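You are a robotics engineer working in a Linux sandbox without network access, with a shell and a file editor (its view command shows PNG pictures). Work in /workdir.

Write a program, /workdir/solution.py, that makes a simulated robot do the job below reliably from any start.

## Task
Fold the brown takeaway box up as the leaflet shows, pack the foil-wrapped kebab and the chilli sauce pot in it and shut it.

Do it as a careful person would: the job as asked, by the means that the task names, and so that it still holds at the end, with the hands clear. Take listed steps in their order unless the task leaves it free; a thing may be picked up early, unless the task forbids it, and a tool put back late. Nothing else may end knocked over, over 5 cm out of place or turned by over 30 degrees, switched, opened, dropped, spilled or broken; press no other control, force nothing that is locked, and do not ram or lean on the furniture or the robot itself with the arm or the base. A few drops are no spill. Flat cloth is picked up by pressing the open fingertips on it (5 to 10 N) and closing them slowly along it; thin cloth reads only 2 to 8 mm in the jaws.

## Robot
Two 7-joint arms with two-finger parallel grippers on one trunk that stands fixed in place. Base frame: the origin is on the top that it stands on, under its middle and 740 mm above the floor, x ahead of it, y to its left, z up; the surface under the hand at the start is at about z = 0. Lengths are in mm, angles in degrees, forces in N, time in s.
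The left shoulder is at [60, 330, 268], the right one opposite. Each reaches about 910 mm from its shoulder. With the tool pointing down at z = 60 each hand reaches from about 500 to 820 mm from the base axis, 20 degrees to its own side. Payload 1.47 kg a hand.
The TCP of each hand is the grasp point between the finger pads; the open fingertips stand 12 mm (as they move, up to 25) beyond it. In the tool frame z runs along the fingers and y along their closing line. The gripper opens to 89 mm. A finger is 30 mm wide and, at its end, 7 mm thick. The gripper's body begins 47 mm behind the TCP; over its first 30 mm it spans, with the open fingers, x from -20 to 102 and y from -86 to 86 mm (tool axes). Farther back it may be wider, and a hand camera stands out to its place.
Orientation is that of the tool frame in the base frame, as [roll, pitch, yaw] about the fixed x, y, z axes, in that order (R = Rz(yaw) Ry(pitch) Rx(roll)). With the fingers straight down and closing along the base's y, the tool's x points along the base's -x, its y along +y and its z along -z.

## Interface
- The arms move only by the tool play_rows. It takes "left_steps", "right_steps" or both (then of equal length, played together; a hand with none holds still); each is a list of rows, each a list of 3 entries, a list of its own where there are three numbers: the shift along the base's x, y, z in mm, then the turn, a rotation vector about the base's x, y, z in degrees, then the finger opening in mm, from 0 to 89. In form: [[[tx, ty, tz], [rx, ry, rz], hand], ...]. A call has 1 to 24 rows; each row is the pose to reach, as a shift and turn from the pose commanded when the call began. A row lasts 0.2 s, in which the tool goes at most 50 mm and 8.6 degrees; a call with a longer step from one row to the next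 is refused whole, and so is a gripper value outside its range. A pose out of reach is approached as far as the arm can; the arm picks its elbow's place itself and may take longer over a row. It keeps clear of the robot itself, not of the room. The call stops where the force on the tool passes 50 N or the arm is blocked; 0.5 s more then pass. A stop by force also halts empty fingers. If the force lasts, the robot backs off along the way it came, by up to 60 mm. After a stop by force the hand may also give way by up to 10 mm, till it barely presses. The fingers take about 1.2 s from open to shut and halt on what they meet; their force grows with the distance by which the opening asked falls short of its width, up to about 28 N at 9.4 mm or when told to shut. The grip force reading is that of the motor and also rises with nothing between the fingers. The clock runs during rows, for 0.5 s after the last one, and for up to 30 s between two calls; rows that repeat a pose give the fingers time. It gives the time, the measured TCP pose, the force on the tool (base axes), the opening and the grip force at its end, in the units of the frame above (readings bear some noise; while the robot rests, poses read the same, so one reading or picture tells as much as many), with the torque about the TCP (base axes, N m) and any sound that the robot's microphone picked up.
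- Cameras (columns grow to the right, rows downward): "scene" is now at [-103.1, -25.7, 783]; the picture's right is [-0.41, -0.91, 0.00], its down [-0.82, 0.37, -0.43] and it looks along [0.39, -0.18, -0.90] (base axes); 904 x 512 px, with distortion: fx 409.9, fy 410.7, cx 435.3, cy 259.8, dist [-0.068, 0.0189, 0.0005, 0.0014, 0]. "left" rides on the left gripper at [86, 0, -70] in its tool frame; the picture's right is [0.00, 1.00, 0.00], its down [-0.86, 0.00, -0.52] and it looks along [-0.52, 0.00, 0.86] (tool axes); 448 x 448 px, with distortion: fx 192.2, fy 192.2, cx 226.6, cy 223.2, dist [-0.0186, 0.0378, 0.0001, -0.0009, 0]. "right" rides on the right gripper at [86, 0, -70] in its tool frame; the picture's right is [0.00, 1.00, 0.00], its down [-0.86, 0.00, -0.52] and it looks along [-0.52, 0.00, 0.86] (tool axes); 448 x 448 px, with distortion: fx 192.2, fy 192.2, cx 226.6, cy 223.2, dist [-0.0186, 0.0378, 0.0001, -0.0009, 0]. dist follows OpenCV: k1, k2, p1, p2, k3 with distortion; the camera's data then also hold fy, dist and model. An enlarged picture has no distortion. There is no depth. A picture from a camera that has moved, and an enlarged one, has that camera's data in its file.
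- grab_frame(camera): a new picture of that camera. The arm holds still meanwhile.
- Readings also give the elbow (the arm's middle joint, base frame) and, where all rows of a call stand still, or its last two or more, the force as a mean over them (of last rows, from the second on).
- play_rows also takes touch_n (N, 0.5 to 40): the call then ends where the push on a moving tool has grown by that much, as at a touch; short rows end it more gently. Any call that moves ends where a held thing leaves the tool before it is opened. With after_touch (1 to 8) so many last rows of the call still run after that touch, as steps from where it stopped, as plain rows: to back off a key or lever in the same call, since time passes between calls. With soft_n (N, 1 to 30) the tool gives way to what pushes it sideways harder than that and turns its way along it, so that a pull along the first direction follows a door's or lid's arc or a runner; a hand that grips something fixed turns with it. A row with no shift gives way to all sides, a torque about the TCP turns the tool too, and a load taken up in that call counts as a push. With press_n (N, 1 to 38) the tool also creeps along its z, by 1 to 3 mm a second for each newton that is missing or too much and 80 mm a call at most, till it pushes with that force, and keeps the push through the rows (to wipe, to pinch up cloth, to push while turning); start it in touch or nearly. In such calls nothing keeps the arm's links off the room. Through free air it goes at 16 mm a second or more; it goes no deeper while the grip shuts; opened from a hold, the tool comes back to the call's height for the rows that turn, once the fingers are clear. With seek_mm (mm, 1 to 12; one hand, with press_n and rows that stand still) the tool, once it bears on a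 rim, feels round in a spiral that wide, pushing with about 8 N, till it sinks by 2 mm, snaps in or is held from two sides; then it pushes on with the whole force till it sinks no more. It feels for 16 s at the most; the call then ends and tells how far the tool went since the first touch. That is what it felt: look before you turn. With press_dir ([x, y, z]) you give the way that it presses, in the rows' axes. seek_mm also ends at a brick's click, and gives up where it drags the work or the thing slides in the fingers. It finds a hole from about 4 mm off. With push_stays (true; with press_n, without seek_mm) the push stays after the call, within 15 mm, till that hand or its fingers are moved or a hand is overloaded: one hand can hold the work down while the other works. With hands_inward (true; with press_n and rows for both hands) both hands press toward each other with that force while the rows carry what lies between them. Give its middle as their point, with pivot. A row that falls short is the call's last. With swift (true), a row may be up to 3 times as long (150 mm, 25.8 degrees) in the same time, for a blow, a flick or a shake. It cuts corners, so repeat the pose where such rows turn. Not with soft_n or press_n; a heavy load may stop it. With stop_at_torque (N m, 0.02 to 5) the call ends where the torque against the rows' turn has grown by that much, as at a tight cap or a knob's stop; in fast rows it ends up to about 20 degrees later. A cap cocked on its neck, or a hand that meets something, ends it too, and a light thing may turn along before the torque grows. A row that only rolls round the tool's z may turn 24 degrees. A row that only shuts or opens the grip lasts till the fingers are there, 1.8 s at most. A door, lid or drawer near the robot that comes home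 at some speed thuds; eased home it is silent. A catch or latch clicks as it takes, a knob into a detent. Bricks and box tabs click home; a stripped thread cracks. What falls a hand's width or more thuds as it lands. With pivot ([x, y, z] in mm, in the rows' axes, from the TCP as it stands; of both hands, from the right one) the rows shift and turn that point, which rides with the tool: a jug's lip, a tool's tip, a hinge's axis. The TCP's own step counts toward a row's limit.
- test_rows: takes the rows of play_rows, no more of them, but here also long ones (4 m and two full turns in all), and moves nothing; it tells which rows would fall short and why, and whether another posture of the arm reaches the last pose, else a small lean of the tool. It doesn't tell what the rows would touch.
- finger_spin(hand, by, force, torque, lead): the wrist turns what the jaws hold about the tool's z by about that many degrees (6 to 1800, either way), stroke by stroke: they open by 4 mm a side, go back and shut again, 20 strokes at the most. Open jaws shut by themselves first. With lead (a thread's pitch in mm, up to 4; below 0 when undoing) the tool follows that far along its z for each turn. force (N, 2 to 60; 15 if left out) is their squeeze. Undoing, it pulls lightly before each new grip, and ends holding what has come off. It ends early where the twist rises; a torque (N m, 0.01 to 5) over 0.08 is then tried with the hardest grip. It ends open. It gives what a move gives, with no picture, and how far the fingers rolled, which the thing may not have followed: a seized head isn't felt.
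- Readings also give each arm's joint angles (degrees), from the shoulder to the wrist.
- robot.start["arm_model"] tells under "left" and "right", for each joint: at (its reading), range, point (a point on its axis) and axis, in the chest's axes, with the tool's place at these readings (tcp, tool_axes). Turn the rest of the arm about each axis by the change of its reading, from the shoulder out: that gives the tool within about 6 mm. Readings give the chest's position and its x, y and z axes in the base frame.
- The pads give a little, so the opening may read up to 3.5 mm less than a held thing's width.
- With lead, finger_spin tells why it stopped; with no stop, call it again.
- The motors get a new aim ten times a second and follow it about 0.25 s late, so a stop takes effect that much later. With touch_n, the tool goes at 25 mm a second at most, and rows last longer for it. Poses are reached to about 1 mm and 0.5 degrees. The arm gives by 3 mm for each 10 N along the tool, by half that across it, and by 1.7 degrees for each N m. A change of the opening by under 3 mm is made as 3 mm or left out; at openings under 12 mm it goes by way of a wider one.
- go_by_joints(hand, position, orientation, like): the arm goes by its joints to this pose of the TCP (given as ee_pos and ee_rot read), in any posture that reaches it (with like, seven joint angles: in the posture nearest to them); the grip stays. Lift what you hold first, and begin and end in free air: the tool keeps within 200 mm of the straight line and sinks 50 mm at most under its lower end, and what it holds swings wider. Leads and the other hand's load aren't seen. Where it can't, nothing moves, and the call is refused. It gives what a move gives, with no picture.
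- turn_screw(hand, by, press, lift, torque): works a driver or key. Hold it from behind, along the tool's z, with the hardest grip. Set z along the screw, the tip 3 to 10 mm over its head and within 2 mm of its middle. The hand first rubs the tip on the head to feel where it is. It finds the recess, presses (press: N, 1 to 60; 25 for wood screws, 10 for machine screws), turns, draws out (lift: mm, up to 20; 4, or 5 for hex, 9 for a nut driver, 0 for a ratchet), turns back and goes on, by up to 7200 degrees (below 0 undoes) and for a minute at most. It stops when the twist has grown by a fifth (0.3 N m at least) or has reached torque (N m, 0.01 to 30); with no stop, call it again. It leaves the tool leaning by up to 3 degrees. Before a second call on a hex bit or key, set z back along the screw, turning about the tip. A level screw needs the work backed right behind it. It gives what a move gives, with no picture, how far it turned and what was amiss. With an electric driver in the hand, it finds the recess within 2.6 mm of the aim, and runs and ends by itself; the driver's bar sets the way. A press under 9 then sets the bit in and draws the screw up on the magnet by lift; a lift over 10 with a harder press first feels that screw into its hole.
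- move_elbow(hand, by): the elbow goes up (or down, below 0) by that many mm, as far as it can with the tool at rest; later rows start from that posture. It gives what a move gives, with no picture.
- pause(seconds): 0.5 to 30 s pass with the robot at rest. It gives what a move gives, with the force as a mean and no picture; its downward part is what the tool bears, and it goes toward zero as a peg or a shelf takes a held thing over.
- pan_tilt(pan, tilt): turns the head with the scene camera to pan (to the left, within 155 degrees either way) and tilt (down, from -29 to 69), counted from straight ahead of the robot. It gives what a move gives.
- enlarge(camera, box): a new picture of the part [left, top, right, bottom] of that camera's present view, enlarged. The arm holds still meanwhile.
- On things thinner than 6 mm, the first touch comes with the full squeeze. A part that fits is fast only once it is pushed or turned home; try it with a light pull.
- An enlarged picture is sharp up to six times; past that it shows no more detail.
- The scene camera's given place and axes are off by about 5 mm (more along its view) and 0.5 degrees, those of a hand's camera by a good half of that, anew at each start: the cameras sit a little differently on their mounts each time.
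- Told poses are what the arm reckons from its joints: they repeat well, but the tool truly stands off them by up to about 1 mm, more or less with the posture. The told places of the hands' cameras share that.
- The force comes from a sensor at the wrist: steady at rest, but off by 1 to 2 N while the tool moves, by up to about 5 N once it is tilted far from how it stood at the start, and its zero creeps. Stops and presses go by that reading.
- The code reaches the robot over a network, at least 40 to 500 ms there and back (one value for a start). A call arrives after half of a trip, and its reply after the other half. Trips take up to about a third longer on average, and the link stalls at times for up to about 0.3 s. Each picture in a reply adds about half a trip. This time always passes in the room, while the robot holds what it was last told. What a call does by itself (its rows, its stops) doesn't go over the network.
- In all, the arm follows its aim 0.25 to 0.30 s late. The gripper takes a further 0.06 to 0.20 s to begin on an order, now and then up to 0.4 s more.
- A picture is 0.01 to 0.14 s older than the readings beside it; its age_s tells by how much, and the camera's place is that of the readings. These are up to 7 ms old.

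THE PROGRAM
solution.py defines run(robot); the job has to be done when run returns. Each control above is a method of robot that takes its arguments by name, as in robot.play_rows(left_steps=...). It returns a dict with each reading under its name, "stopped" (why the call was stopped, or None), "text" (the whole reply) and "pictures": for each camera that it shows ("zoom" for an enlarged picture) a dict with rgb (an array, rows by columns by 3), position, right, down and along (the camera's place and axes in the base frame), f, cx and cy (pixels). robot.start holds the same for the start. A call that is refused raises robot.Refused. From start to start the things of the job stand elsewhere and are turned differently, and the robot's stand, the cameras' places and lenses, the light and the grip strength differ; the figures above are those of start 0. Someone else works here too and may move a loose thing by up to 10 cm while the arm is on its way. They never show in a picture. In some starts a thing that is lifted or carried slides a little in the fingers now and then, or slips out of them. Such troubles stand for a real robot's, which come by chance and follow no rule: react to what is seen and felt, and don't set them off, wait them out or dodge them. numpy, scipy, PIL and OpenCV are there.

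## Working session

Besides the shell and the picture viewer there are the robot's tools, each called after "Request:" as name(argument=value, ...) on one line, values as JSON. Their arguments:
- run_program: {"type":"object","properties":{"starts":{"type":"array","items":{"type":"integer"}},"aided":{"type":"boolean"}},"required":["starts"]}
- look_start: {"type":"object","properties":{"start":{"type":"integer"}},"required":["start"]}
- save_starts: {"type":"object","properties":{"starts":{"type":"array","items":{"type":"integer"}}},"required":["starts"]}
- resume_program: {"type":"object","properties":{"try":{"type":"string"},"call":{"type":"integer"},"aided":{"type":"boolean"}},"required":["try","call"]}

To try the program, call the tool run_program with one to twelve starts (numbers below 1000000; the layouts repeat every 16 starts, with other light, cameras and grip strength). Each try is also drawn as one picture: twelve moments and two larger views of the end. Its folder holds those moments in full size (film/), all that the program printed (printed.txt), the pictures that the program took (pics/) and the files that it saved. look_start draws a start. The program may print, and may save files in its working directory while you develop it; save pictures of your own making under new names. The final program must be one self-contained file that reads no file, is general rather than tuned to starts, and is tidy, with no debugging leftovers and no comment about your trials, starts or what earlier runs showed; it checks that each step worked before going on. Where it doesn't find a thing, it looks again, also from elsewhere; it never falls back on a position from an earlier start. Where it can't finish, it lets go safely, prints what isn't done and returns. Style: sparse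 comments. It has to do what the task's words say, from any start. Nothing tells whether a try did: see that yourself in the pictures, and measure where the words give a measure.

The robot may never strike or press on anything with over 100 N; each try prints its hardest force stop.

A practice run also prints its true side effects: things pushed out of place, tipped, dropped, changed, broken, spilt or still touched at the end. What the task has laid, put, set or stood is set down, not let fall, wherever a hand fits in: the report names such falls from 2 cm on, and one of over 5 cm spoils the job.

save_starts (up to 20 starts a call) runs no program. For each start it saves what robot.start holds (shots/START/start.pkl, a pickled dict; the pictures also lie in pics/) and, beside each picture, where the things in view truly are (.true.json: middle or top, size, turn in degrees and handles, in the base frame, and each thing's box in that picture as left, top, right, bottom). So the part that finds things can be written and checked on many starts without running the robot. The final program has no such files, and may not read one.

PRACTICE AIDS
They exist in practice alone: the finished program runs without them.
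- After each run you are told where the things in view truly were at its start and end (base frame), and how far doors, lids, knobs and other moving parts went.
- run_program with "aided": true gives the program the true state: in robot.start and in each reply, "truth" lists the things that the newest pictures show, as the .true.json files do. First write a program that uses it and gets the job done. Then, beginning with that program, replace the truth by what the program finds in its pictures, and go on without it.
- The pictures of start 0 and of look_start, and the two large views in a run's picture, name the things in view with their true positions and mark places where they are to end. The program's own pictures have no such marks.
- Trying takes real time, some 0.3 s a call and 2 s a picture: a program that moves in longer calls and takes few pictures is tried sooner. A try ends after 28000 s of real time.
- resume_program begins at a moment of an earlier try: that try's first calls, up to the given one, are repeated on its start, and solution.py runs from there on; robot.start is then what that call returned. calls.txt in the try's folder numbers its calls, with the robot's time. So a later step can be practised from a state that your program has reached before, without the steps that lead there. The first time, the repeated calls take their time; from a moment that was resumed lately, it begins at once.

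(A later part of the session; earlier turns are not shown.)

```bash
cd /workdir && head -14 runs/045_start1/printed.txt; cat > lg.sh <<'EOF'
#!/bin/bash
# lg.sh RUN FROM TO [cols]
awk -v a=$2 -v b=$3 '$1>=a && $1<=b' /workdir/runs/$1/log.txt | sed 's/ | [fc]\[[^|]*$//' | cut -c1-${4:-300}
EOF
chmod +x lg.sh; ./lg.sh 045_start1 154 189 | sed 's/ q\[[^]]*\]//g; s/[LR]backear=9. //g; s/[LR]frontear=9. //g'
```

```text
 #13 kebab [-5.  5.] 4
 #13 chilli [-1.2 -2.5] 
== 0 #13 t16 elbow 0 
 #18 kebab [2.5 2.5] 4
 #25 kebab [-5.5 -3. ] 1
 #29 kebab [-8.  2.] -3
== 1 #39 t70 elbow 0 
 #42 loc lr 1.0 -2.8 -0.1 > 0.9 -2.8 -0.1
 #51 loc l -0.0 -0.2 0.0 > 1.2 -2.6 -0.0
   [63] stopped in row 2 (right hand): the held thing left the tool
== 2 #66 t115 elbow 4 front=70
 #68 loc r 2.2 -0.9 0.0 > 1.0 -3.0 -0.2
 #74 loc r -0.2 0.0 0.0 > -0.5 2.7 -0.1
== 3 #74 t136 elbow 1 front=68
154 look<locate t376 box 344.0 -29.4 -195.0 | back=82 front=90 | l [82, -366, 301] f[-0.1, 0.2, 0.0] w0.0 | r [64, 70, 37] f[-0.3, 0.3, 0.2] w2.0
155 swing<roll_side t378 box 344.0 -29.6 -195.0 | back=82 front=90 | l [-25, -243, 127] f[-0.5, -0.5, 0.2] w0.0 | r [63, 70, 37] f[-0.1, 0.2, -0.1] w2.0
156 roll_side<roll_sides t380 box 344.0 -29.4 -195.0 | back=82 front=90 | l [-25, -243, -23] f[-0.5, -0.7, 0.2] w0.0 | r [63, 70, 37] f[-0.1, 0.2, -0.1] w2.0
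157 roll_side<roll_sides t382 box 343.8 -29.6 -195.0 | back=81 front=90 Linner=10 Louter=21 Lwalltop=11 | l [38, -208, 38] f[-0.6, -1.6, 0.2] w0.0 | r [63, 70, 37] f[0.1, 1.2, -0.1] w2.0
158 roll_side<roll_sides t386 box 344.0 -29.6 -195.0 | back=81 front=90 Linner=6 Louter=88 Lwalltop=6 | l [39, -103, 99] f[-0.5, -0.9, 0.4] w0.0 | r [63, 70, 37] f[-0.0, 0.8, 0.0] w2.0
159 roll_side<roll_sides t389 box 344.0 -29.6 -195.0 | back=81 front=90 Linner=13 Louter=90 Lwalltop=37 | l [38, -91, 81] f[-1.1, -1.4, 1.0] w49.9 | r [64, 70, 37] f[-0.0, 1.2, 0.3] w2.0 q[5, -13, 48, 158, 18, 31, 142
160 roll_side<roll_sides t392 box 344.0 -29.6 -195.0 | back=84 front=90 Linner=90 Louter=89 Lwalltop=75 | l [39, -94, 26] f[0.7, -0.6, 1.6] w17.2 | r [63, 70, 37] f[0.1, 0.8, 0.0] w2.0
161 roll_side<roll_sides t394 box 344.4 -29.8 -195.2 | back=84 front=90 Linner=108 Louter=90 Lwalltop=73 | l [39, -99, 23] f[-0.6, -0.6, 3.0] w6.4 | r [64, 70, 37] f[-0.5, 0.8, 0.0] w2.0
162 roll_side<roll_sides t396 box 344.0 -29.4 -195.0 | back=84 front=90 Lbackear=89 Linner=92 Louter=89 Lwalltop=64 | l [38, -99, 23] f[-0.2, 0.3, 0.5] w40.5 | r [63, 70, 37] f[-0.3, -0.4, 0.1] w2.0
163 roll_side<roll_sides t399 box 344.0 -29.4 -195.0 | back=84 front=90 Lbackear=88 Linner=62 Louter=37 Lwalltop=42 | l [45, -98, 81] f[-0.1, -0.2, 0.6] w0.0 | r [63, 70, 37] f[0.0, 0.0, 0.0] w2.0
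164 press_side<roll_sides t400 box 344.0 -29.6 -195.0 | back=84 front=90 Lbackear=88 Linner=67 Louter=38 Lwalltop=45 | l [10, -99, 73] f[-0.5, -0.2, 0.5] w0.0 | r [63, 70, 37] f[0.1, 0.1, 0.1] w2.0
165 touch<press_side t403 box 344.0 -29.4 -195.0 | back=84 front=90 Lbackear=88 Linner=73 Louter=36 Lwalltop=48 | l [10, -98, 64] f[0.1, -0.2, 1.2] w0.0 | r [63, 70, 37] f[-0.6, -0.2, 0.2] w2.0
166 press<press_side t405 box 344.0 -29.6 -195.0 | back=84 front=90 Linner=75 Louter=36 Lwalltop=48 | l [9, -98, 62] f[2.6, -0.2, 9.2] w0.0 | r [63, 70, 37] f[-0.4, -0.2, 0.4] w2.0
167 leave<press_side t406 box 344.0 -29.6 -195.0 | back=84 front=90 Linner=60 Louter=41 Lwalltop=42 | l [10, -98, 81] f[-0.5, 0.1, 0.6] w0.0 | r [63, 70, 37] f[-0.2, 0.4, 0.0] w2.0
168 roll_sides<run t408 box 344.0 -29.4 -195.0 | back=86 front=90 Linner=58 Louter=41 Lwalltop=40 | l [20, -200, 150] f[-0.3, 0.5, 0.0] w0.0 | r [63, 70, 37] f[-0.2, 0.3, 0.3] w2.0
169 swing<rest t410 box 344.0 -29.4 -195.0 | back=86 front=90 Linner=58 Louter=41 Lwalltop=40 | l [81, -366, 300] f[-0.2, -0.3, 0.2] w0.0 | r [63, 70, 37] f[-0.2, -0.1, -0.1] w2.0
170 zoom<locate t410 box 344.0 -29.4 -195.0 | back=86 front=90 Linner=58 Louter=41 Lwalltop=40 | l [81, -366, 300] f[-0.2, -0.3, 0.2] w0.0 | r [63, 70, 37] f[-0.2, -0.1, -0.1] w2.0
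171 look<locate t410 box 344.0 -29.4 -195.0 | back=86 front=90 Linner=58 Louter=41 Lwalltop=40 | l [81, -366, 300] f[-0.2, -0.3, 0.2] w0.0 | r [63, 70, 37] f[-0.2, -0.1, -0.1] w2.0
172 grip<swing t412 box 344.0 -29.4 -195.0 | back=86 front=90 Linner=58 Louter=41 Lwalltop=40 | l [81, -366, 300] f[-0.2, -0.3, 0.4] w49.9 | r [63, 70, 37] f[-0.3, 0.2, 0.1] w2.0
173 swing<take_front t415 box 344.0 -29.4 -195.0 | back=86 front=90 Linner=58 Louter=41 Lwalltop=40 | l [15, -190, 130] f[-0.4, -0.2, 0.3] w49.9 | r [63, 70, 37] f[-0.0, 0.1, 0.0] w2.0
174 take_front<place t417 box 344.0 -29.4 -195.0 | back=86 front=90 Linner=58 Louter=41 Lwalltop=40 | l [68, -70, 36] f[-0.9, -0.0, 1.0] w49.9 | r [63, 70, 37] f[0.0, 0.0, -0.1] w2.0
175 take_front<place t419 box 344.0 -29.4 -195.0 | back=86 front=90 Linner=58 Louter=41 Lwalltop=40 | l [63, -70, 39] f[-0.1, -0.1, 0.3] w20.0 | r [63, 70, 37] f[-0.1, -0.2, 0.2] w2.0
176 pinch<take_front t421 box 344.0 -29.6 -195.0 | back=86 front=90 Linner=58 Louter=41 Lwalltop=40 | l [63, -70, 35] f[-0.1, -0.3, 0.4] w2.0 | r [64, 70, 37] f[-0.1, 0.2, 0.0] w2.0
177 drop_front<place t423 box 344.2 -29.6 -195.2 | back=86 front=90 Linner=58 Louter=41 Lwalltop=40 | l [64, -70, 36] f[-0.1, -0.3, 0.3] w2.0 | r [63, 70, 37] f[-0.2, 0.4, 0.0] w40.0
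178 drop_front<place t425 box 344.0 -29.6 -195.0 | back=86 front=90 Linner=58 Louter=41 Lwalltop=40 | l [63, -70, 36] f[-0.0, -0.3, 0.4] w2.0 | r [15, 189, 131] f[-0.1, 0.5, 0.0] w40.0
179 swing<rest t428 box 344.2 -29.6 -195.2 | back=86 front=90 Linner=58 Louter=41 Lwalltop=40 | l [64, -70, 36] f[-0.2, -0.5, 0.4] w2.0 | r [-98, 301, 300] f[0.2, -0.0, 0.1] w40.0
180 carry<place t430 box 334.0 18.0 -165.5 | back=86 front=90 Linner=58 Louter=41 Lwalltop=40 | l [52, -79, 36] f[-0.1, -0.1, 0.3] w2.0 | r [66, 358, 300] f[-0.2, 0.1, -0.1] w40.0
181 zoom<locate t430 box 334.2 18.0 -165.5 | back=86 front=90 Linner=58 Louter=41 Lwalltop=40 | l [52, -79, 36] f[-0.1, -0.1, 0.3] w2.0 | r [66, 358, 300] f[-0.2, 0.1, -0.1] w40.0
182 look<locate t430 box 334.2 18.0 -165.5 | back=86 front=90 Linner=58 Louter=41 Lwalltop=40 | l [52, -79, 36] f[-0.1, -0.1, 0.3] w2.0 | r [66, 358, 300] f[-0.2, 0.1, -0.1] w40.0
183 grip<swing t432 box 334.2 18.0 -165.5 | back=86 front=90 Linner=58 Louter=41 Lwalltop=40 | l [51, -78, 36] f[-0.3, -0.2, 0.1] w2.0 | r [66, 358, 300] f[0.3, 0.1, 0.1] w0.0
184 swing<roll_side t434 box 334.4 18.0 -165.5 | back=86 front=90 Linner=58 Louter=41 Lwalltop=40 | l [51, -78, 36] f[0.0, 0.0, 0.3] w2.0 | r [-25, 243, 127] f[0.2, -0.3, -0.4] w0.0
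185 roll_side<roll_sides t436 box 344.6 29.8 -165.4 | back=86 front=90 Linner=58 Louter=41 Lwalltop=40 | l [64, -70, 36] f[-0.2, -0.0, 0.1] w2.0 | r [-11, 252, -23] f[0.3, 0.0, -0.4] w0.0
186 roll_side<roll_sides t439 box 344.6 29.8 -165.4 | back=86 front=90 Linner=58 Louter=41 Lwalltop=40 | l [64, -70, 36] f[-0.3, -0.3, 0.6] w2.0 | r [52, 217, 38] f[-0.2, -0.0, -0.7] w0.0
187 roll_side<roll_sides t442 box 344.6 29.8 -165.4 | back=86 front=90 Linner=58 Louter=41 Lwalltop=40 | l [64, -70, 36] f[-0.3, -0.1, 0.2] w2.0 | r [51, 112, 99] f[0.0, 0.0, -0.4] w0.0
188 roll_side<roll_sides t445 box 344.6 29.8 -165.4 | back=86 front=90 Linner=58 Louter=41 Lwalltop=40 | l [64, -70, 36] f[-0.3, -0.0, 0.3] w2.0 | r [51, 100, 80] f[-0.0, 0.2, -0.4] w49.9 q[18, -17, 20, 161, 58, 29, -2
189 roll_side<roll_sides t448 box 345.8 32.8 -164.5 | back=86 front=91 Linner=57 Louter=41 Lwalltop=40 Rfrontear=122 | l [63, -71, 36] f[-0.9, -7.2, 4.7] w2.0 | r [49, 84, 60] f[3.3, 8.1, 9.2] w28.4
```

```bash
cd /workdir && ./lg.sh 045_start1 84 152 | sed 's/ q\[[^]]*\]//g; s/ box [^|]*//; s/ w[0-9.]*//g; s/ear//g' | grep -v -e look -e zoom -e grip -e "swing" | cut -c1-200
```

```text
84 crease_front<crease_walls t158| front=148 Lfront=-9 Rfront=-9 | l [37, 46, 28] f[6.4, -3.0, 11.2] | r [-1, 203, 4] f[1.1, 1.1, 25.6]
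85 crease_front<crease_walls t172| front=151 Lfront=-25 Rfront=-25 | l [35, 46, 26] f[2.2, 0.2, 4.3] | r [-1, 203, 3] f[1.0, 1.2, 25.2]
86 crease_front<crease_walls t175| front=90 Lfront=-11 Rfront=-11 | l [97, 45, 47] f[-0.2, -0.2, 0.1] | r [-1, 203, 3] f[0.7, 0.9, 24.9]
87 crease_front<crease_walls t176| front=90 Lfront=-11 Rfront=-11 | l [97, 46, 117] f[-0.1, -0.0, 0.0] | r [-1, 203, 3] f[0.7, 0.8, 24.9]
88 raise_back<crease_walls t180| front=90 Lfront=-11 Rfront=-11 | l [-323, 7, -22] f[-0.7, 0.1, 0.1] | r [-1, 203, 3] f[1.0, 0.8, 25.8]
89 touch<raise_back t182| front=90 Lfront=-11 Rfront=-11 | l [-314, 7, -22] f[-0.7, -0.2, -0.1] | r [-1, 203, 3] f[1.0, 0.9, 25.4]
90 raise_back<crease_walls t186| back=33 front=90 Lfront=-11 lid=14 Rfront=-11 tuckflap=4 | l [-236, 4, 140] f[-1.4, -0.1, -0.8] | r [-3, 203, 3] f[1.3, 0.6, 25.1]
91 raise_back<crease_walls t190| back=85 front=90 Lfront=-11 lid=11 Rfront=-11 tuckflap=3 | l [-62, 0, 210] f[-1.3, 0.3, -0.3] | r [-3, 203, 3] f[1.3, 0.5, 25.2]
92 crease_back<crease_walls t193| back=89 front=90 Lfront=-11 Rfront=-11 | l [-76, 45, 40] f[-2.5, -0.6, 0.2] | r [-3, 203, 3] f[1.2, 0.4, 25.1]
93 crease_back<crease_walls t195| back=146 front=90 Lback=-8 Lfront=-11 Rback=-8 Rfront=-11 | l [-39, 46, 25] f[-5.3, -1.4, 9.7] | r [-3, 203, 3] f[1.4, 0.6, 25.1]
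94 crease_back<crease_walls t210| back=151 front=90 Lback=-26 Lfront=-11 Rback=-26 Rfront=-11 | l [-37, 47, 22] f[-4.0, 0.4, 3.5] | r [0, 203, 3] f[1.3, 0.6, 24.4]
95 crease_back<crease_walls t212| back=91 front=90 Lback=-12 Lfront=-11 Rback=-12 Rfront=-11 | l [-92, 47, 35] f[-0.8, 0.5, -0.4] | r [0, 203, 3] f[1.3, 0.3, 24.3]
96 crease_back<crease_walls t215| back=91 front=90 Lback=-12 Lfront=-11 Rback=-12 Rfront=-11 | l [-153, -238, 119] f[-1.1, 0.2, -0.4] | r [0, 203, 3] f[1.2, -0.1, 25.6]
102 take_front<crease_walls t224| back=91 front=90 Lback=-12 Lfront=-11 Rback=-12 Rfront=-11 | l [68, -69, 36] f[-0.2, -0.2, 0.2] | r [-1, 203, 3] f[1.3, -1.0, 24.3]
103 take_front<crease_walls t226| back=91 front=90 Lback=-12 Lfront=-11 Rback=-12 Rfront=-11 | l [63, -70, 38] f[-0.2, -0.1, 0.2] | r [-1, 203, 3] f[1.2, -1.0, 24.8]
104 pinch<take_front t228| back=90 front=90 Lback=-12 Lfront=-11 Rback=-12 Rfront=-11 | l [64, -70, 35] f[1.2, 0.4, 0.4] | r [-1, 203, 3] f[1.1, -1.0, 24.5]
105 leave<release t229| back=90 front=90 Lback=-12 Lfront=-11 Rback=-12 Rfront=-11 | l [64, -70, 36] f[-0.4, 0.2, 0.2] | r [4, 204, 9] f[0.1, -0.1, -0.2]
106 leave<release t230| back=90 front=90 Lback=-12 Lfront=-11 Rback=-12 Rfront=-11 | l [64, -70, 36] f[0.0, 0.0, 0.8] | r [1, 204, 18] f[-0.1, 0.2, 0.0]
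107 release<crease_walls t232| back=90 front=90 Lback=-12 Lfront=-11 Rback=-12 Rfront=-11 | l [64, -70, 36] f[-0.0, -0.3, 1.0] | r [-9, 215, 111] f[-0.1, -0.2, -0.3]
109 carry<place t235| back=89 front=90 Lback=-12 Lfront=-11 Rback=-12 Rfront=-11 | l [64, -70, 36] f[0.0, 0.0, 0.4] | r [83, 367, 300] f[-0.1, 0.1, 0.1]
114 fold_s<fold_s t241| back=89 front=90 Lback=-12 Lfront=-11 Rback=-12 Rfront=-11 | l [64, -70, 36] f[-0.2, -0.0, 0.3] | r [-98, 132, 16] f[-0.1, 0.0, -0.1]
115 fold_s<fold_s t245| back=90 front=90 Lback=-12 Lfront=-11 Rback=58 Rfront=-11 | l [64, -70, 36] f[0.2, -0.4, 0.2] | r [-32, 134, 15] f[-0.3, 0.3, -0.2]
116 fold_s<fold_s t249| back=84 front=90 Lback=-12 Lfront=-11 Rback=153 Rfront=-11 | l [64, -70, 36] f[-0.4, -0.2, 0.2] | r [-30, 63, 16] f[-0.0, 0.3, -0.1]
117 fold_s<fold_s t262| back=84 front=90 Lback=-12 Lfront=-11 Rback=152 Rfront=-11 | l [64, -70, 36] f[-0.4, -0.3, 0.3] | r [-29, 63, 16] f[0.3, 0.2, 0.0]
118 fold_s<fold_s t266| back=84 front=90 Lback=-12 Lfront=-11 Rback=91 Rfront=-11 | l [64, -70, 36] f[-0.1, -0.2, 0.8] | r [86, 150, 85] f[0.3, 0.4, 0.3]
119 fold_s<fold_s t270| back=84 front=90 Lback=-12 Lfront=-11 Rback=91 Rfront=-11 | l [64, -70, 36] f[-0.1, -0.2, 0.4] | r [101, 127, 13] f[0.1, -0.0, 0.4]
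120 fold_s<fold_s t273| back=84 front=90 Lback=-12 Lfront=-11 Rback=91 Rfront=59 | l [64, -70, 36] f[-0.6, -0.7, 0.5] | r [35, 134, 14] f[0.3, 0.7, -0.1]
121 fold_s<fold_s t276| back=84 front=90 Lback=-12 Lfront=-11 Rback=91 Rfront=151 | l [64, -70, 36] f[0.1, -0.5, 0.5] | r [26, 69, 14] f[-0.3, 0.7, 0.4]
122 fold_s<fold_s t288| back=84 front=90 Lback=-12 Lfront=-11 Rback=91 Rfront=151 | l [64, -70, 36] f[0.3, -0.2, 0.4] | r [26, 69, 13] f[-0.2, 0.7, 0.1]
123 fold_s<fold_s t291| back=84 front=90 Lback=-12 Lfront=-11 Rback=91 Rfront=90 | l [64, -70, 36] f[-0.1, -0.2, 0.6] | r [27, 131, 27] f[-0.0, 0.2, 0.0]
124 fold_s<fold_s t294| back=84 front=90 Lback=-12 Lfront=-11 Rback=91 Rfront=90 | l [64, -70, 36] f[-0.1, -0.4, 0.6] | r [12, 210, 141] f[0.0, 0.1, -0.3]
130 take_front<place t303| back=84 front=90 Lback=-12 Lfront=-11 Rback=91 Rfront=90 | l [64, -70, 36] f[0.0, 0.0, 0.4] | r [68, 70, 37] f[0.1, 0.3, -0.2]
131 take_front<place t304| back=84 front=90 Lback=-12 Lfront=-11 Rback=91 Rfront=90 | l [64, -70, 36] f[-0.2, -0.0, 0.5] | r [63, 70, 39] f[0.4, 0.4, -0.2]
132 pinch<take_front t306| back=84 front=90 Lback=-12 Lfront=-11 Rback=91 Rfront=90 | l [64, -70, 36] f[-0.9, -0.1, 0.4] | r [64, 70, 36] f[1.0, 0.6, -0.7]
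133 drop_front<place t308| back=84 front=90 Lback=-12 Lfront=-11 Rback=91 Rfront=90 | l [65, -70, 36] f[-0.2, 0.1, 0.3] | r [64, 70, 37] f[0.0, 0.4, -0.2]
134 drop_front<place t311| back=84 front=90 Lback=-12 Lfront=-11 Rback=91 Rfront=90 | l [16, -190, 130] f[-0.4, 0.5, 0.1] | r [64, 70, 37] f[0.4, 0.2, -0.2]
136 carry<place t316| back=84 front=90 Lback=-12 Lfront=-11 Rback=91 Rfront=90 | l [81, -366, 300] f[-0.3, -0.2, 0.1] | r [64, 70, 37] f[0.1, 0.3, 0.4]
141 fold_s<fold_s t321| back=82 front=90 Lback=-12 Lfront=-11 Rback=91 Rfront=90 | l [-97, -132, 15] f[-0.8, -0.8, 0.0] | r [63, 70, 37] f[-0.1, 0.7, 0.2]
142 fold_s<fold_s t325| back=88 front=90 Lback=59 Lfront=-11 Rback=91 Rfront=90 | l [-32, -134, 16] f[-1.2, -0.9, 0.3] | r [63, 70, 37] f[0.2, 0.6, 0.3]
143 fold_s<fold_s t329| back=82 front=90 Lback=152 Lfront=-11 Rback=91 Rfront=90 | l [-30, -64, 15] f[-0.1, -0.5, 0.3] | r [64, 70, 37] f[-0.4, 0.7, -0.1]
144 fold_s<fold_s t342| back=82 front=90 Lback=152 Lfront=-11 Rback=91 Rfront=90 | l [-30, -64, 15] f[-0.1, -0.5, 0.5] | r [64, 70, 37] f[-0.4, 0.4, 0.1]
145 fold_s<fold_s t346| back=82 front=90 Lback=91 Lfront=-11 Rback=91 Rfront=90 | l [84, -150, 86] f[-0.2, -0.3, 0.1] | r [63, 70, 37] f[0.2, 0.7, 0.2]
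146 fold_s<fold_s t350| back=82 front=90 Lback=91 Lfront=-11 Rback=91 Rfront=90 | l [101, -128, 13] f[-0.1, -0.2, 0.3] | r [63, 70, 37] f[-0.3, 0.3, 0.2]
147 fold_s<fold_s t353| back=82 front=90 Lback=91 Lfront=59 Rback=91 Rfront=90 | l [34, -135, 13] f[0.1, -0.6, 0.5] | r [63, 70, 37] f[-0.3, 0.7, -0.2]
148 fold_s<fold_s t356| back=82 front=90 Lback=91 Lfront=152 Rback=91 Rfront=90 | l [27, -69, 13] f[-0.7, -0.3, 0.4] | r [64, 70, 37] f[0.3, 0.4, 0.1]
149 fold_s<fold_s t368| back=82 front=90 Lback=91 Lfront=152 Rback=91 Rfront=90 | l [26, -70, 13] f[-0.5, -0.3, 0.3] | r [63, 70, 37] f[0.4, 0.1, -0.2]
150 fold_s<fold_s t371| back=82 front=90 Lback=91 Lfront=90 Rback=91 Rfront=90 | l [27, -131, 26] f[-0.1, -0.2, 0.3] | r [63, 70, 37] f[0.0, 0.0, -0.1]
151 fold_s<fold_s t374| back=82 front=90 Lback=91 Lfront=90 Rback=91 Rfront=90 | l [10, -211, 141] f[-0.4, -0.2, 0.3] | r [63, 70, 37] f[-0.0, 0.4, 0.0]
```

```bash
cd /workdir && ls && cat core.py && cat mk.py && cat dev.py
```

```text
__pycache__
cam.py
coll.py
core.py
dev.py
dry.py
job.py
kin.py
ld.py
lg.sh
lib0.py
mk.py
mk.sh
pics
run.py
runs
shots
solution.py
start0
steps.py
tmp
vision.py
import numpy as np
import cv2
from scipy.optimize import least_squares
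from scipy.spatial.transform import Rotation

EX, EY, EZ = np.eye(3)
SIDE = {"left": 1, "right": -1}
OTHER = {"left": "right", "right": "left"}
CARD = 1.8
HALF_X, HALF_Y, WALL, LID = 63.5, 100.5, 60.0, 123.5
POT_RADIUS, POT_HEIGHT = 23.5, 28.0


def unit(v):
    v = np.asarray(v, float)
    return v / np.linalg.norm(v)


def sin(deg):
    return np.sin(np.radians(deg))


def cos(deg):
    return np.cos(np.radians(deg))


def rot(axis, deg):
    return Rotation.from_rotvec(unit(axis) * np.radians(deg)).as_matrix()


def rotvec(R):
    return np.degrees(Rotation.from_matrix(R).as_rotvec())


def down(camera_yaw):
    """Tool pointing down, its camera towards the given direction."""
    x = np.array([cos(camera_yaw), sin(camera_yaw), 0.0])
    return np.column_stack([x, np.cross(-EZ, x), -EZ])


def bearing(v):
    return np.degrees(np.arctan2(v[1], v[0]))


def wrap(deg):
    return (deg + 180) % 360 - 180


def split(R):
    """A tool's rotation as a lean (rotation vector) and the direction of its camera."""
    axis = np.cross(-EZ, R[:, 2])
    lean = axis / max(1e-9, np.linalg.norm(axis)) * np.arctan2(np.linalg.norm(axis), -R[2, 2])
    return np.degrees(lean), bearing(Rotation.from_rotvec(-lean).apply(R[:, 0]))


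def tip_length(opening):
    """How far the fingertips stand beyond the TCP."""
    return -29.9 + np.sqrt(55.2 ** 2 - (opening / 2 - 9.3) ** 2)


class Failed(Exception):
    pass


class Slipped(Failed):
    pass


class Arm:
    def __init__(self, model, chest):
        self.at = np.array(model["at"])
        self.points = np.array(model["point"]) + chest
        self.axes = np.array([unit(a) for a in model["axis"]])
        self.tcp = np.array(model["tcp"]) + chest
        self.tool = Rotation.from_matrix(np.array(model["tool_axes"]).T).as_matrix()
        self.shoulder = self.points[0]

    def outward(self, point):
        return bearing(np.asarray(point)[:2] - self.shoulder[:2])

    def forward(self, q):
        R, t, points, axes = np.eye(3), np.zeros(3), [], []
        turns = Rotation.from_rotvec(self.axes * np.radians(q - self.at)[:, None]).as_matrix()
        for point, axis, turn in zip(self.points, self.axes, turns):
            points.append(R @ point + t)
            axes.append(R @ axis)
            t, R = t + R @ (point - turn @ point), R @ turn
        return R @ self.tcp + t, R @ self.tool, np.array(points), np.array(axes)

    def links(self, q):
        """Balls (middle, radius) that fill the arm."""
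        tcp, tool, points, _ = self.forward(np.array(q, float))
        chain = [self.shoulder * [1, 1, 0], *points[[1, 2, 3, 5, 6]], tcp - 70 * tool[:, 2]]
        return [(self.shoulder, 88)] + [(a + (b - a) * k, 70) for a, b in zip(chain, chain[1:])
                                        for k in np.linspace(0, 1, 2 + int(np.linalg.norm(b - a) // 45))]

    def posture(self, p, R, twist=30):
        """Joint angles for a TCP pose with the elbow up. The twist keeps it from sticking out sideways."""
        q = np.array([self.outward(p) * np.sign(self.axes[0][2]) - twist, 0, twist, 120, 0, 50, 0.0])
        for _ in range(80):
            tcp, tool, points, axes = self.forward(q)
            error = np.r_[(p - tcp) / 300, np.radians(rotvec(R @ tool.T)), np.radians(twist - q[2])]
            J = np.vstack([np.cross(axes, tcp - points).T / 300, axes.T, np.eye(7)[2]])
            step = np.linalg.solve(J.T @ J + 1e-4 * np.eye(7), J.T @ error)
            q += np.degrees(step * min(1, 0.4 / max(1e-9, np.abs(step).max())))
            if np.abs(error).max() < 1e-4:
                break
        q[6] = (q[6] + 180) % 360 - 180
        return q


class Hands:
    """Moves the hands through poses (point between the fingertips, rotation, opening)."""

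    def __init__(self, robot):
        self.robot, self.last = robot, robot.start
        chest = np.array(robot.start["chest position"])
        self.arms = {h: Arm(robot.start["arm_model"][h], chest) for h in SIDE}
        self.opening = {h: float(np.clip(round(self.last[h + "_grip_width"]), 0, 89)) for h in SIDE}
        self.aim = {h: self.measured(h) for h in SIDE}
        self.clicks = 0

    def call(self, name, **args):
        reply = getattr(self.robot, name)(**args)
        if "left_ee_pos" in reply:
            self.last = reply
        self.clicks += sum(line.count("click") for line in reply["text"].splitlines() if line.startswith("heard"))
        return reply

    def measured(self, hand):
        R = Rotation.from_euler("xyz", self.last[hand + "_ee_rot"], degrees=True).as_matrix()
        return np.array(self.last[hand + "_ee_pos"], float), R

    def sync(self, hand):
        self.aim[hand] = self.measured(hand)

    def force(self, hand):
        return np.array(self.last[hand + "_contact_force"], float)

    def width(self, hand):
        return self.last[hand + "_grip_width"]

    def grips(self, hand):
        return self.opening[hand] < 60 and self.width(hand) > self.opening[hand] + (0.8 if self.opening[hand] else 0.3)

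    def tip(self, hand):
        p, R = self.measured(hand)
        return p + R[:, 2] * tip_length(self.opening[hand])

    def pose(self, hand):
        p, R = self.aim[hand]
        return p + R[:, 2] * tip_length(self.opening[hand]), R, self.opening[hand]

    def _turn(self, hand, start, end):
        """Lean and camera direction at the start, and their change by the way that the wrist can go."""
        (lean0, yaw0), (lean1, yaw1) = split(start[1]), split(end[1])
        out0, out1 = (self.arms[hand].outward(pose[0]) for pose in (start, end))
        by = wrap(yaw1 - out1) - wrap(yaw0 - out0) + wrap(out1 - out0)
        if abs(by) > 330:
            by = wrap(by)
        return np.r_[lean0[:2], yaw0], np.r_[(lean1 - lean0)[:2], by]

    def _rows(self, paths, step, turn):
        now = {h: self.pose(h) for h in paths}
        rows = {h: [] for h in paths}
        for i in range(max(map(len, paths.values()))):
            goal = {}
            for h, path in paths.items():
                given = (*path[min(i, len(path) - 1)], None, None)
                goal[h] = [old if new is None else new for old, new in zip(now[h], given)]
            shift = {h: np.asarray(goal[h][0], float) - now[h][0] for h in paths}
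            turns = {h: self._turn(h, now[h], goal[h]) for h in paths}
            n = max(1, *(int(np.ceil(max(np.linalg.norm(shift[h]) / step,
                                         (np.hypot(*turns[h][1][:2]) + abs(turns[h][1][2])) / turn) - 1e-3))
                         for h in paths))
            for h in paths:
                for k in np.arange(1, n + 1) / n:
                    a, b, yaw = turns[h][0] + k * turns[h][1]
                    R = Rotation.from_rotvec(np.radians([a, b, 0])).as_matrix() @ down(yaw)
                    opening = now[h][2] + k * (goal[h][2] - now[h][2])
                    rows[h].append((now[h][0] + k * shift[h] - R[:, 2] * tip_length(opening), R, opening))
                now[h] = (now[h][0] + shift[h], goal[h][1], goal[h][2])
        return rows

    def play(self, paths, step=30.0, turn=8.0, loaded=False, **options):
        """Plays the paths together. True if a touch that was asked for ended them."""
        rows = self._rows(paths, step, turn)
        while count := len(next(iter(rows.values()))):
            size = int(np.ceil(count / np.ceil(count / min(24, 170 // turn))))
            steps = {h + "_steps": [[(p - self.aim[h][0]).tolist(), rotvec(R @ self.aim[h][1].T).tolist(), float(g)]
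                                    for p, R, g in rows[h][:size]] for h in rows}
            reply = self.call("play_rows", **steps, **options)
            stopped, short = reply["stopped"] or "", "out of reach" in reply["text"]
            for h in rows:
                *self.aim[h], self.opening[h] = rows[h][size - 1]
                if stopped or short or "press_n" in options:
                    self.sync(h)
            if "as was asked" in stopped:
                return True
            if "held thing left" in stopped and loaded:
                raise Slipped("it slipped from the fingers")
            if "held thing left" in stopped and not short:
                size = int(np.argmin([sum(np.linalg.norm(rows[h][i][0] - self.aim[h][0]) +
                                          5 * np.linalg.norm(rotvec(rows[h][i][1] @ self.aim[h][1].T)) for h in rows)
                                      for i in range(size)]))
            elif stopped or short:
                raise Failed("the arm stopped: " + (stopped or reply["text"].split("out of reach")[1][:160]))
            rows = {h: rows[h][size:] for h in rows}
        return False

    def move(self, hand, *path, **options):
        return self.play({hand: path}, **options)

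    def shift(self, hand, by, **options):
        return self.move(hand, (self.pose(hand)[0] + by,), **options)

    def grip(self, hand, opening):
        p, R = self.aim[hand]
        self.move(hand, (p + R[:, 2] * tip_length(opening), None, opening))

    def swing(self, hand, tip, R, opening=None, twist=30):
        """Goes through free air by the joints."""
        if opening not in (None, self.opening[hand]):
            self.grip(hand, opening)
        p = np.asarray(tip, float) - R[:, 2] * tip_length(self.opening[hand])
        reply = self.call("go_by_joints", hand=hand, position=p.tolist(),
                          orientation=Rotation.from_matrix(R).as_euler("xyz", degrees=True).tolist(),
                          like=self.arms[hand].posture(p, R, twist).tolist())
        self.sync(hand)
        if reply["stopped"]:
            raise Failed("the arm stopped: " + reply["stopped"])

    def press(self, hand, newtons, direction=-EZ, stays=False, **extra):
        if stays:
            extra["push_stays"] = True
        self.move(hand, *[(None,)] * 4, press_n=newtons, press_dir=unit(direction).tolist(), **extra)

    def touch(self, hand, by, newtons=1.5, step=1.5):
        return self.shift(hand, by, touch_n=newtons, step=step)

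    def leave(self, hand, by):
        """Backs out of a contact, after which the aim and the reading agree again."""
        self.shift(hand, by, step=10)
        self.sync(hand)


class Frame:
    """The box's frame: x towards its front wall, y along its length."""

    def __init__(self, x, y, heading):
        self.origin, self.heading, self.R = np.array([x, y, 0.0]), heading, rot(EZ, heading)

    def at(self, x, y, z):
        return self.origin + self.R @ np.array([x, y, z], float)

    def world(self, points):
        return self.origin + np.asarray(points) @ self.R.T

    def local(self, point):
        return (np.asarray(point) - self.origin) @ self.R

    def side(self, hand):
        """The sign of y on this hand's side of the box."""
        return SIDE[hand] * (1 if cos(self.heading) > 0 else -1)

    def tool(self, camera_yaw, lean_x=0.0, lean_y=0.0):
        """Tool pointing down, with the wrist leaning towards the box's x and y by so many degrees."""
        lean = Rotation.from_rotvec(np.radians([-lean_y, lean_x, 0.0])).as_matrix()
        return self.R @ lean @ down(camera_yaw)
#!/usr/bin/env python3
# mk.py [run=044_start1 begin=5] [end=7] [cheat=1] [dump=1] [verb=1] | final
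import sys,pickle,base64,zlib,py_compile
a=dict(x.split('=') for x in sys.argv[1:] if '=' in x); R=lambda n:open('/workdir/'+n).read()
src=R('core.py')+R('vision.py')+R('steps.py')+R('job.py')
if 'final' in sys.argv: src+=R('main.py')
else:
    state='';first=0
    if 'run' in a:
        first,st=pickle.load(open('/workdir/runs/%s/states.pkl'%a['run'],'rb'))[int(a['begin'])]; state=base64.b64encode(zlib.compress(st)).decode(); print('resume at call',first)
    src+='\nBEGIN=%s;END=%s;CHEAT=%s;DUMP=%s;VERB=%s;FIRST=%d;STATE=%r\n'%(a.get('begin',0),a.get('end',99),a.get('cheat',0),a.get('dump',1),a.get('verb',0),first,state)+R('dev.py')
open('/workdir/solution.py','w').write(src); py_compile.compile('/workdir/solution.py',doraise=True)

import pickle, traceback, base64, zlib
PIV={'front wall':(63.5,0),'back wall':(-63.5,0),'left outer wall':(0,-101),'right outer wall':(0,101)}
_Hands=Hands
class Hands(_Hands):
    def __init__(s,robot):
        super().__init__(robot); s.truth={}; s.note(robot.start); s.n=FIRST; s.elbow=0; s.log=[]
    def note(s,r):
        if r.get('truth'):
            s.truth.update({t['name'].replace('brown takeaway box ','').replace('brown takeaway box','box'):t for t in r['truth']})
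    def call(s,name,**k):
        s.n+=1; r=super().call(name,**k); s.note(r)
        x=[l for l in r['text'].split('\n') if name not in('grab_frame','enlarge') and l and not l.startswith(('left_','right_','left joints','right joints','chest','head pan','time_s')) and 'as was asked' not in l]
        if x: print('   [%d]'%s.n,' | '.join(x).replace('; the commanded pose is now the measured one','')[:220])
        s.elbow=max(s.elbow,s.arms['left'].forward(np.array(s.last['left_joint angles']))[2][2][1]-330)
        if s.truth:
            import sys; fr=sys._getframe(1); names=[]
            while fr and len(names)<8: names.append(fr.f_code.co_name); fr=fr.f_back
            names=[n for n in names if n not in('play','move','call','shift')]
            f=s.true_box()
            s.log.append('%d %s t%.0f box %.1f %.1f %.1f | %s | %s'%(s.n,'<'.join(names[:2]),s.last['time_s'],*f.origin[:2],f.heading,s.ang(),' | '.join('%s %s f%s w%.1f q%s'%(h[0],np.round(f.local(s.tip(h))).astype(int).tolist(),np.round(s.force(h)@f.R,1).tolist(),s.width(h),np.round(s.last[h+'_joint angles']).astype(int).tolist()) for h in SIDE))+' | '+' '.join('%s%s y%s t%s'%(n[0],t['centre'],t['yaw'],t['tilt']) for n,t in s.truth.items() if n.startswith(('foil','chilli'))))
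        return r
    def true_box(s):
        t=s.truth['box']; a=t['yaw']-90; c=np.array(t['centre'][:2],float)
        L=[(0,0)]; W=[c]
        for n,p in PIV.items():
            if n in s.truth: L.append(p); W.append(s.truth[n]['pivot'][:2])
        L=np.array(L,float); W=np.array(W,float)
        if len(L)>=3:
            l=L-L.mean(0); w=W-W.mean(0); a2=np.degrees(np.arctan2((l[:,0]*w[:,1]-l[:,1]*w[:,0]).sum(),(l*w).sum()))
            a+=np.clip((a2-a+180)%360-180,-.5,.5)
        c=(W-L@rot(EZ,a)[:2,:2].T).mean(0)
        return Frame(*c,a)
    def ang(s):
        return ' '.join('%s=%.0f'%(n.replace('left ','L').replace('right ','R').replace(' wall','').replace(' ',''),t['now']) for n,t in sorted(s.truth.items()) if 'now' in t and abs(t['now'])>3)
SHOTS=[]
_Eyes=Eyes
class Eyes(_Eyes):
    def view(s,camera,shot):
        v=super().view(camera,shot); b=s.b; j=s.job
        if b.truth and DUMP:
            f=b.true_box(); sh=dict(shot); sh['rgb']=cv2.imencode('.png',shot['rgb'])[1]
            SHOTS.append(dict(n=b.n,stage=j.stage,camera=camera,shot=sh,mount=v.mount,links=v.links,cast=s.casts[camera],folds=dict(j.folds),guess=(*j.box.origin[:2],j.box.heading),box=(*f.origin[:2],f.heading),truth=dict(b.truth),hands={h:b.pose(h) for h in SIDE},holder=j.holder))
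        return v
def err(f,g): return '%.1f %.1f %.1f'%(*g.local(f.origin)[:2],wrap(f.heading-g.heading))
class Dev(Job):
    def __init__(s,robot):
        super().__init__(robot); s.eyes.job=s; s.stage=0
    def locate(s,*a,**k):
        before=s.box; r=super().locate(*a,**k)
        if s.b.truth:
            g=s.b.true_box(); print(' #%d loc'%s.b.n,''.join(x[0] for x in a),err(before,g),'>',err(s.box,g))
            if CHEAT and (np.linalg.norm(s.box.origin-g.origin)>2.5 or abs(wrap(s.box.heading-g.heading))>1): s.box=Frame(*g.origin[:2],before.heading+wrap(g.heading-before.heading))
        return r
    def spot(s,views,loads):
        r=super().spot(views,loads)
        for l in loads:
            t=s.b.truth.get('foil-wrapped kebab' if l is s.kebab else l.name)
            if t: print(' #%d'%s.b.n,l.name[:6],'missing' if l in r else '%s %s'%(np.round(l.at[:2]-t['centre'][:2],1),round(wrap(2*(l.yaw-t['yaw']))/2) if l is s.kebab else ''))
            if t and CHEAT and (l in r or np.linalg.norm(l.at[:2]-t['centre'][:2])>6):
                l.at=np.r_[t['centre'][:2],0]; l.yaw=t['yaw']; r=[x for x in r if x is not l]
        return r
    def state(s):
        d={k:v for k,v in s.__dict__.items() if k not in('b','eyes','plans','kebab','pot','box','turn','sites','home','packed')}
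        F=lambda f:(*map(float,f.origin[:2]),float(f.heading))
        if hasattr(s,'turn'): d['_frames']=([F(f) for f in s.turn],{h:F(f) for h,f in s.sites.items()},F(s.home))
        d['_box']=F(s.box); d['_loads']=[dict(l.__dict__) for l in (s.kebab,s.pot)]; d['_eyes']=(s.eyes.mounts,s.eyes.casts); d['_b']=(s.b.opening,s.b.aim,s.b.n,s.b.truth)
        d['_packed']=[l is s.kebab for l in s.packed]
        return pickle.dumps(d)
    def restore(s,data):
        d=pickle.loads(data); s.box=Frame(*d.pop('_box'))
        if '_frames' in d:
            a,b,c=d.pop('_frames'); s.turn=[Frame(*x) for x in a]; s.sites={h:Frame(*x) for h,x in b.items()}; s.home=Frame(*c)
        for l,x in zip((s.kebab,s.pot),d.pop('_loads')): l.at,l.yaw=x['at'],x['yaw']
        s.eyes.mounts,s.eyes.casts=d.pop('_eyes'); s.b.opening,s.b.aim,s.b.n,truth=d.pop('_b'); s.b.truth={**truth,**s.b.truth} if s.b.truth else {}
        s.packed=[s.kebab if k else s.pot for k in d.pop('_packed')]
        s.__dict__.update(d); s.eyes.look('scene')
def run(robot):
    j=Dev(robot); b=j.b; states={}
    if STATE: j.restore(zlib.decompress(base64.b64decode(STATE)))
    try:
        for i,(name,fn) in enumerate(j.stages()):
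            if not BEGIN<=i<END: continue
            j.stage=i; states[i]=(b.n,j.state()); b.elbow=0; fn()
            print('== %d #%d t%.0f elbow %.0f'%(i,b.n,b.last['time_s'],b.elbow),b.ang() if b.truth and VERB else '')
        states[END]=(b.n,j.state())
    except Exception:
        print(''.join(traceback.format_exc().splitlines(True)[-12:])); print('\n'.join(b.log[-2:]))
    pickle.dump(states,open('states.pkl','wb')); open('log.txt','w').write('\n'.join(b.log))
    if SHOTS: pickle.dump(SHOTS,open('shots.pkl','wb'))
```

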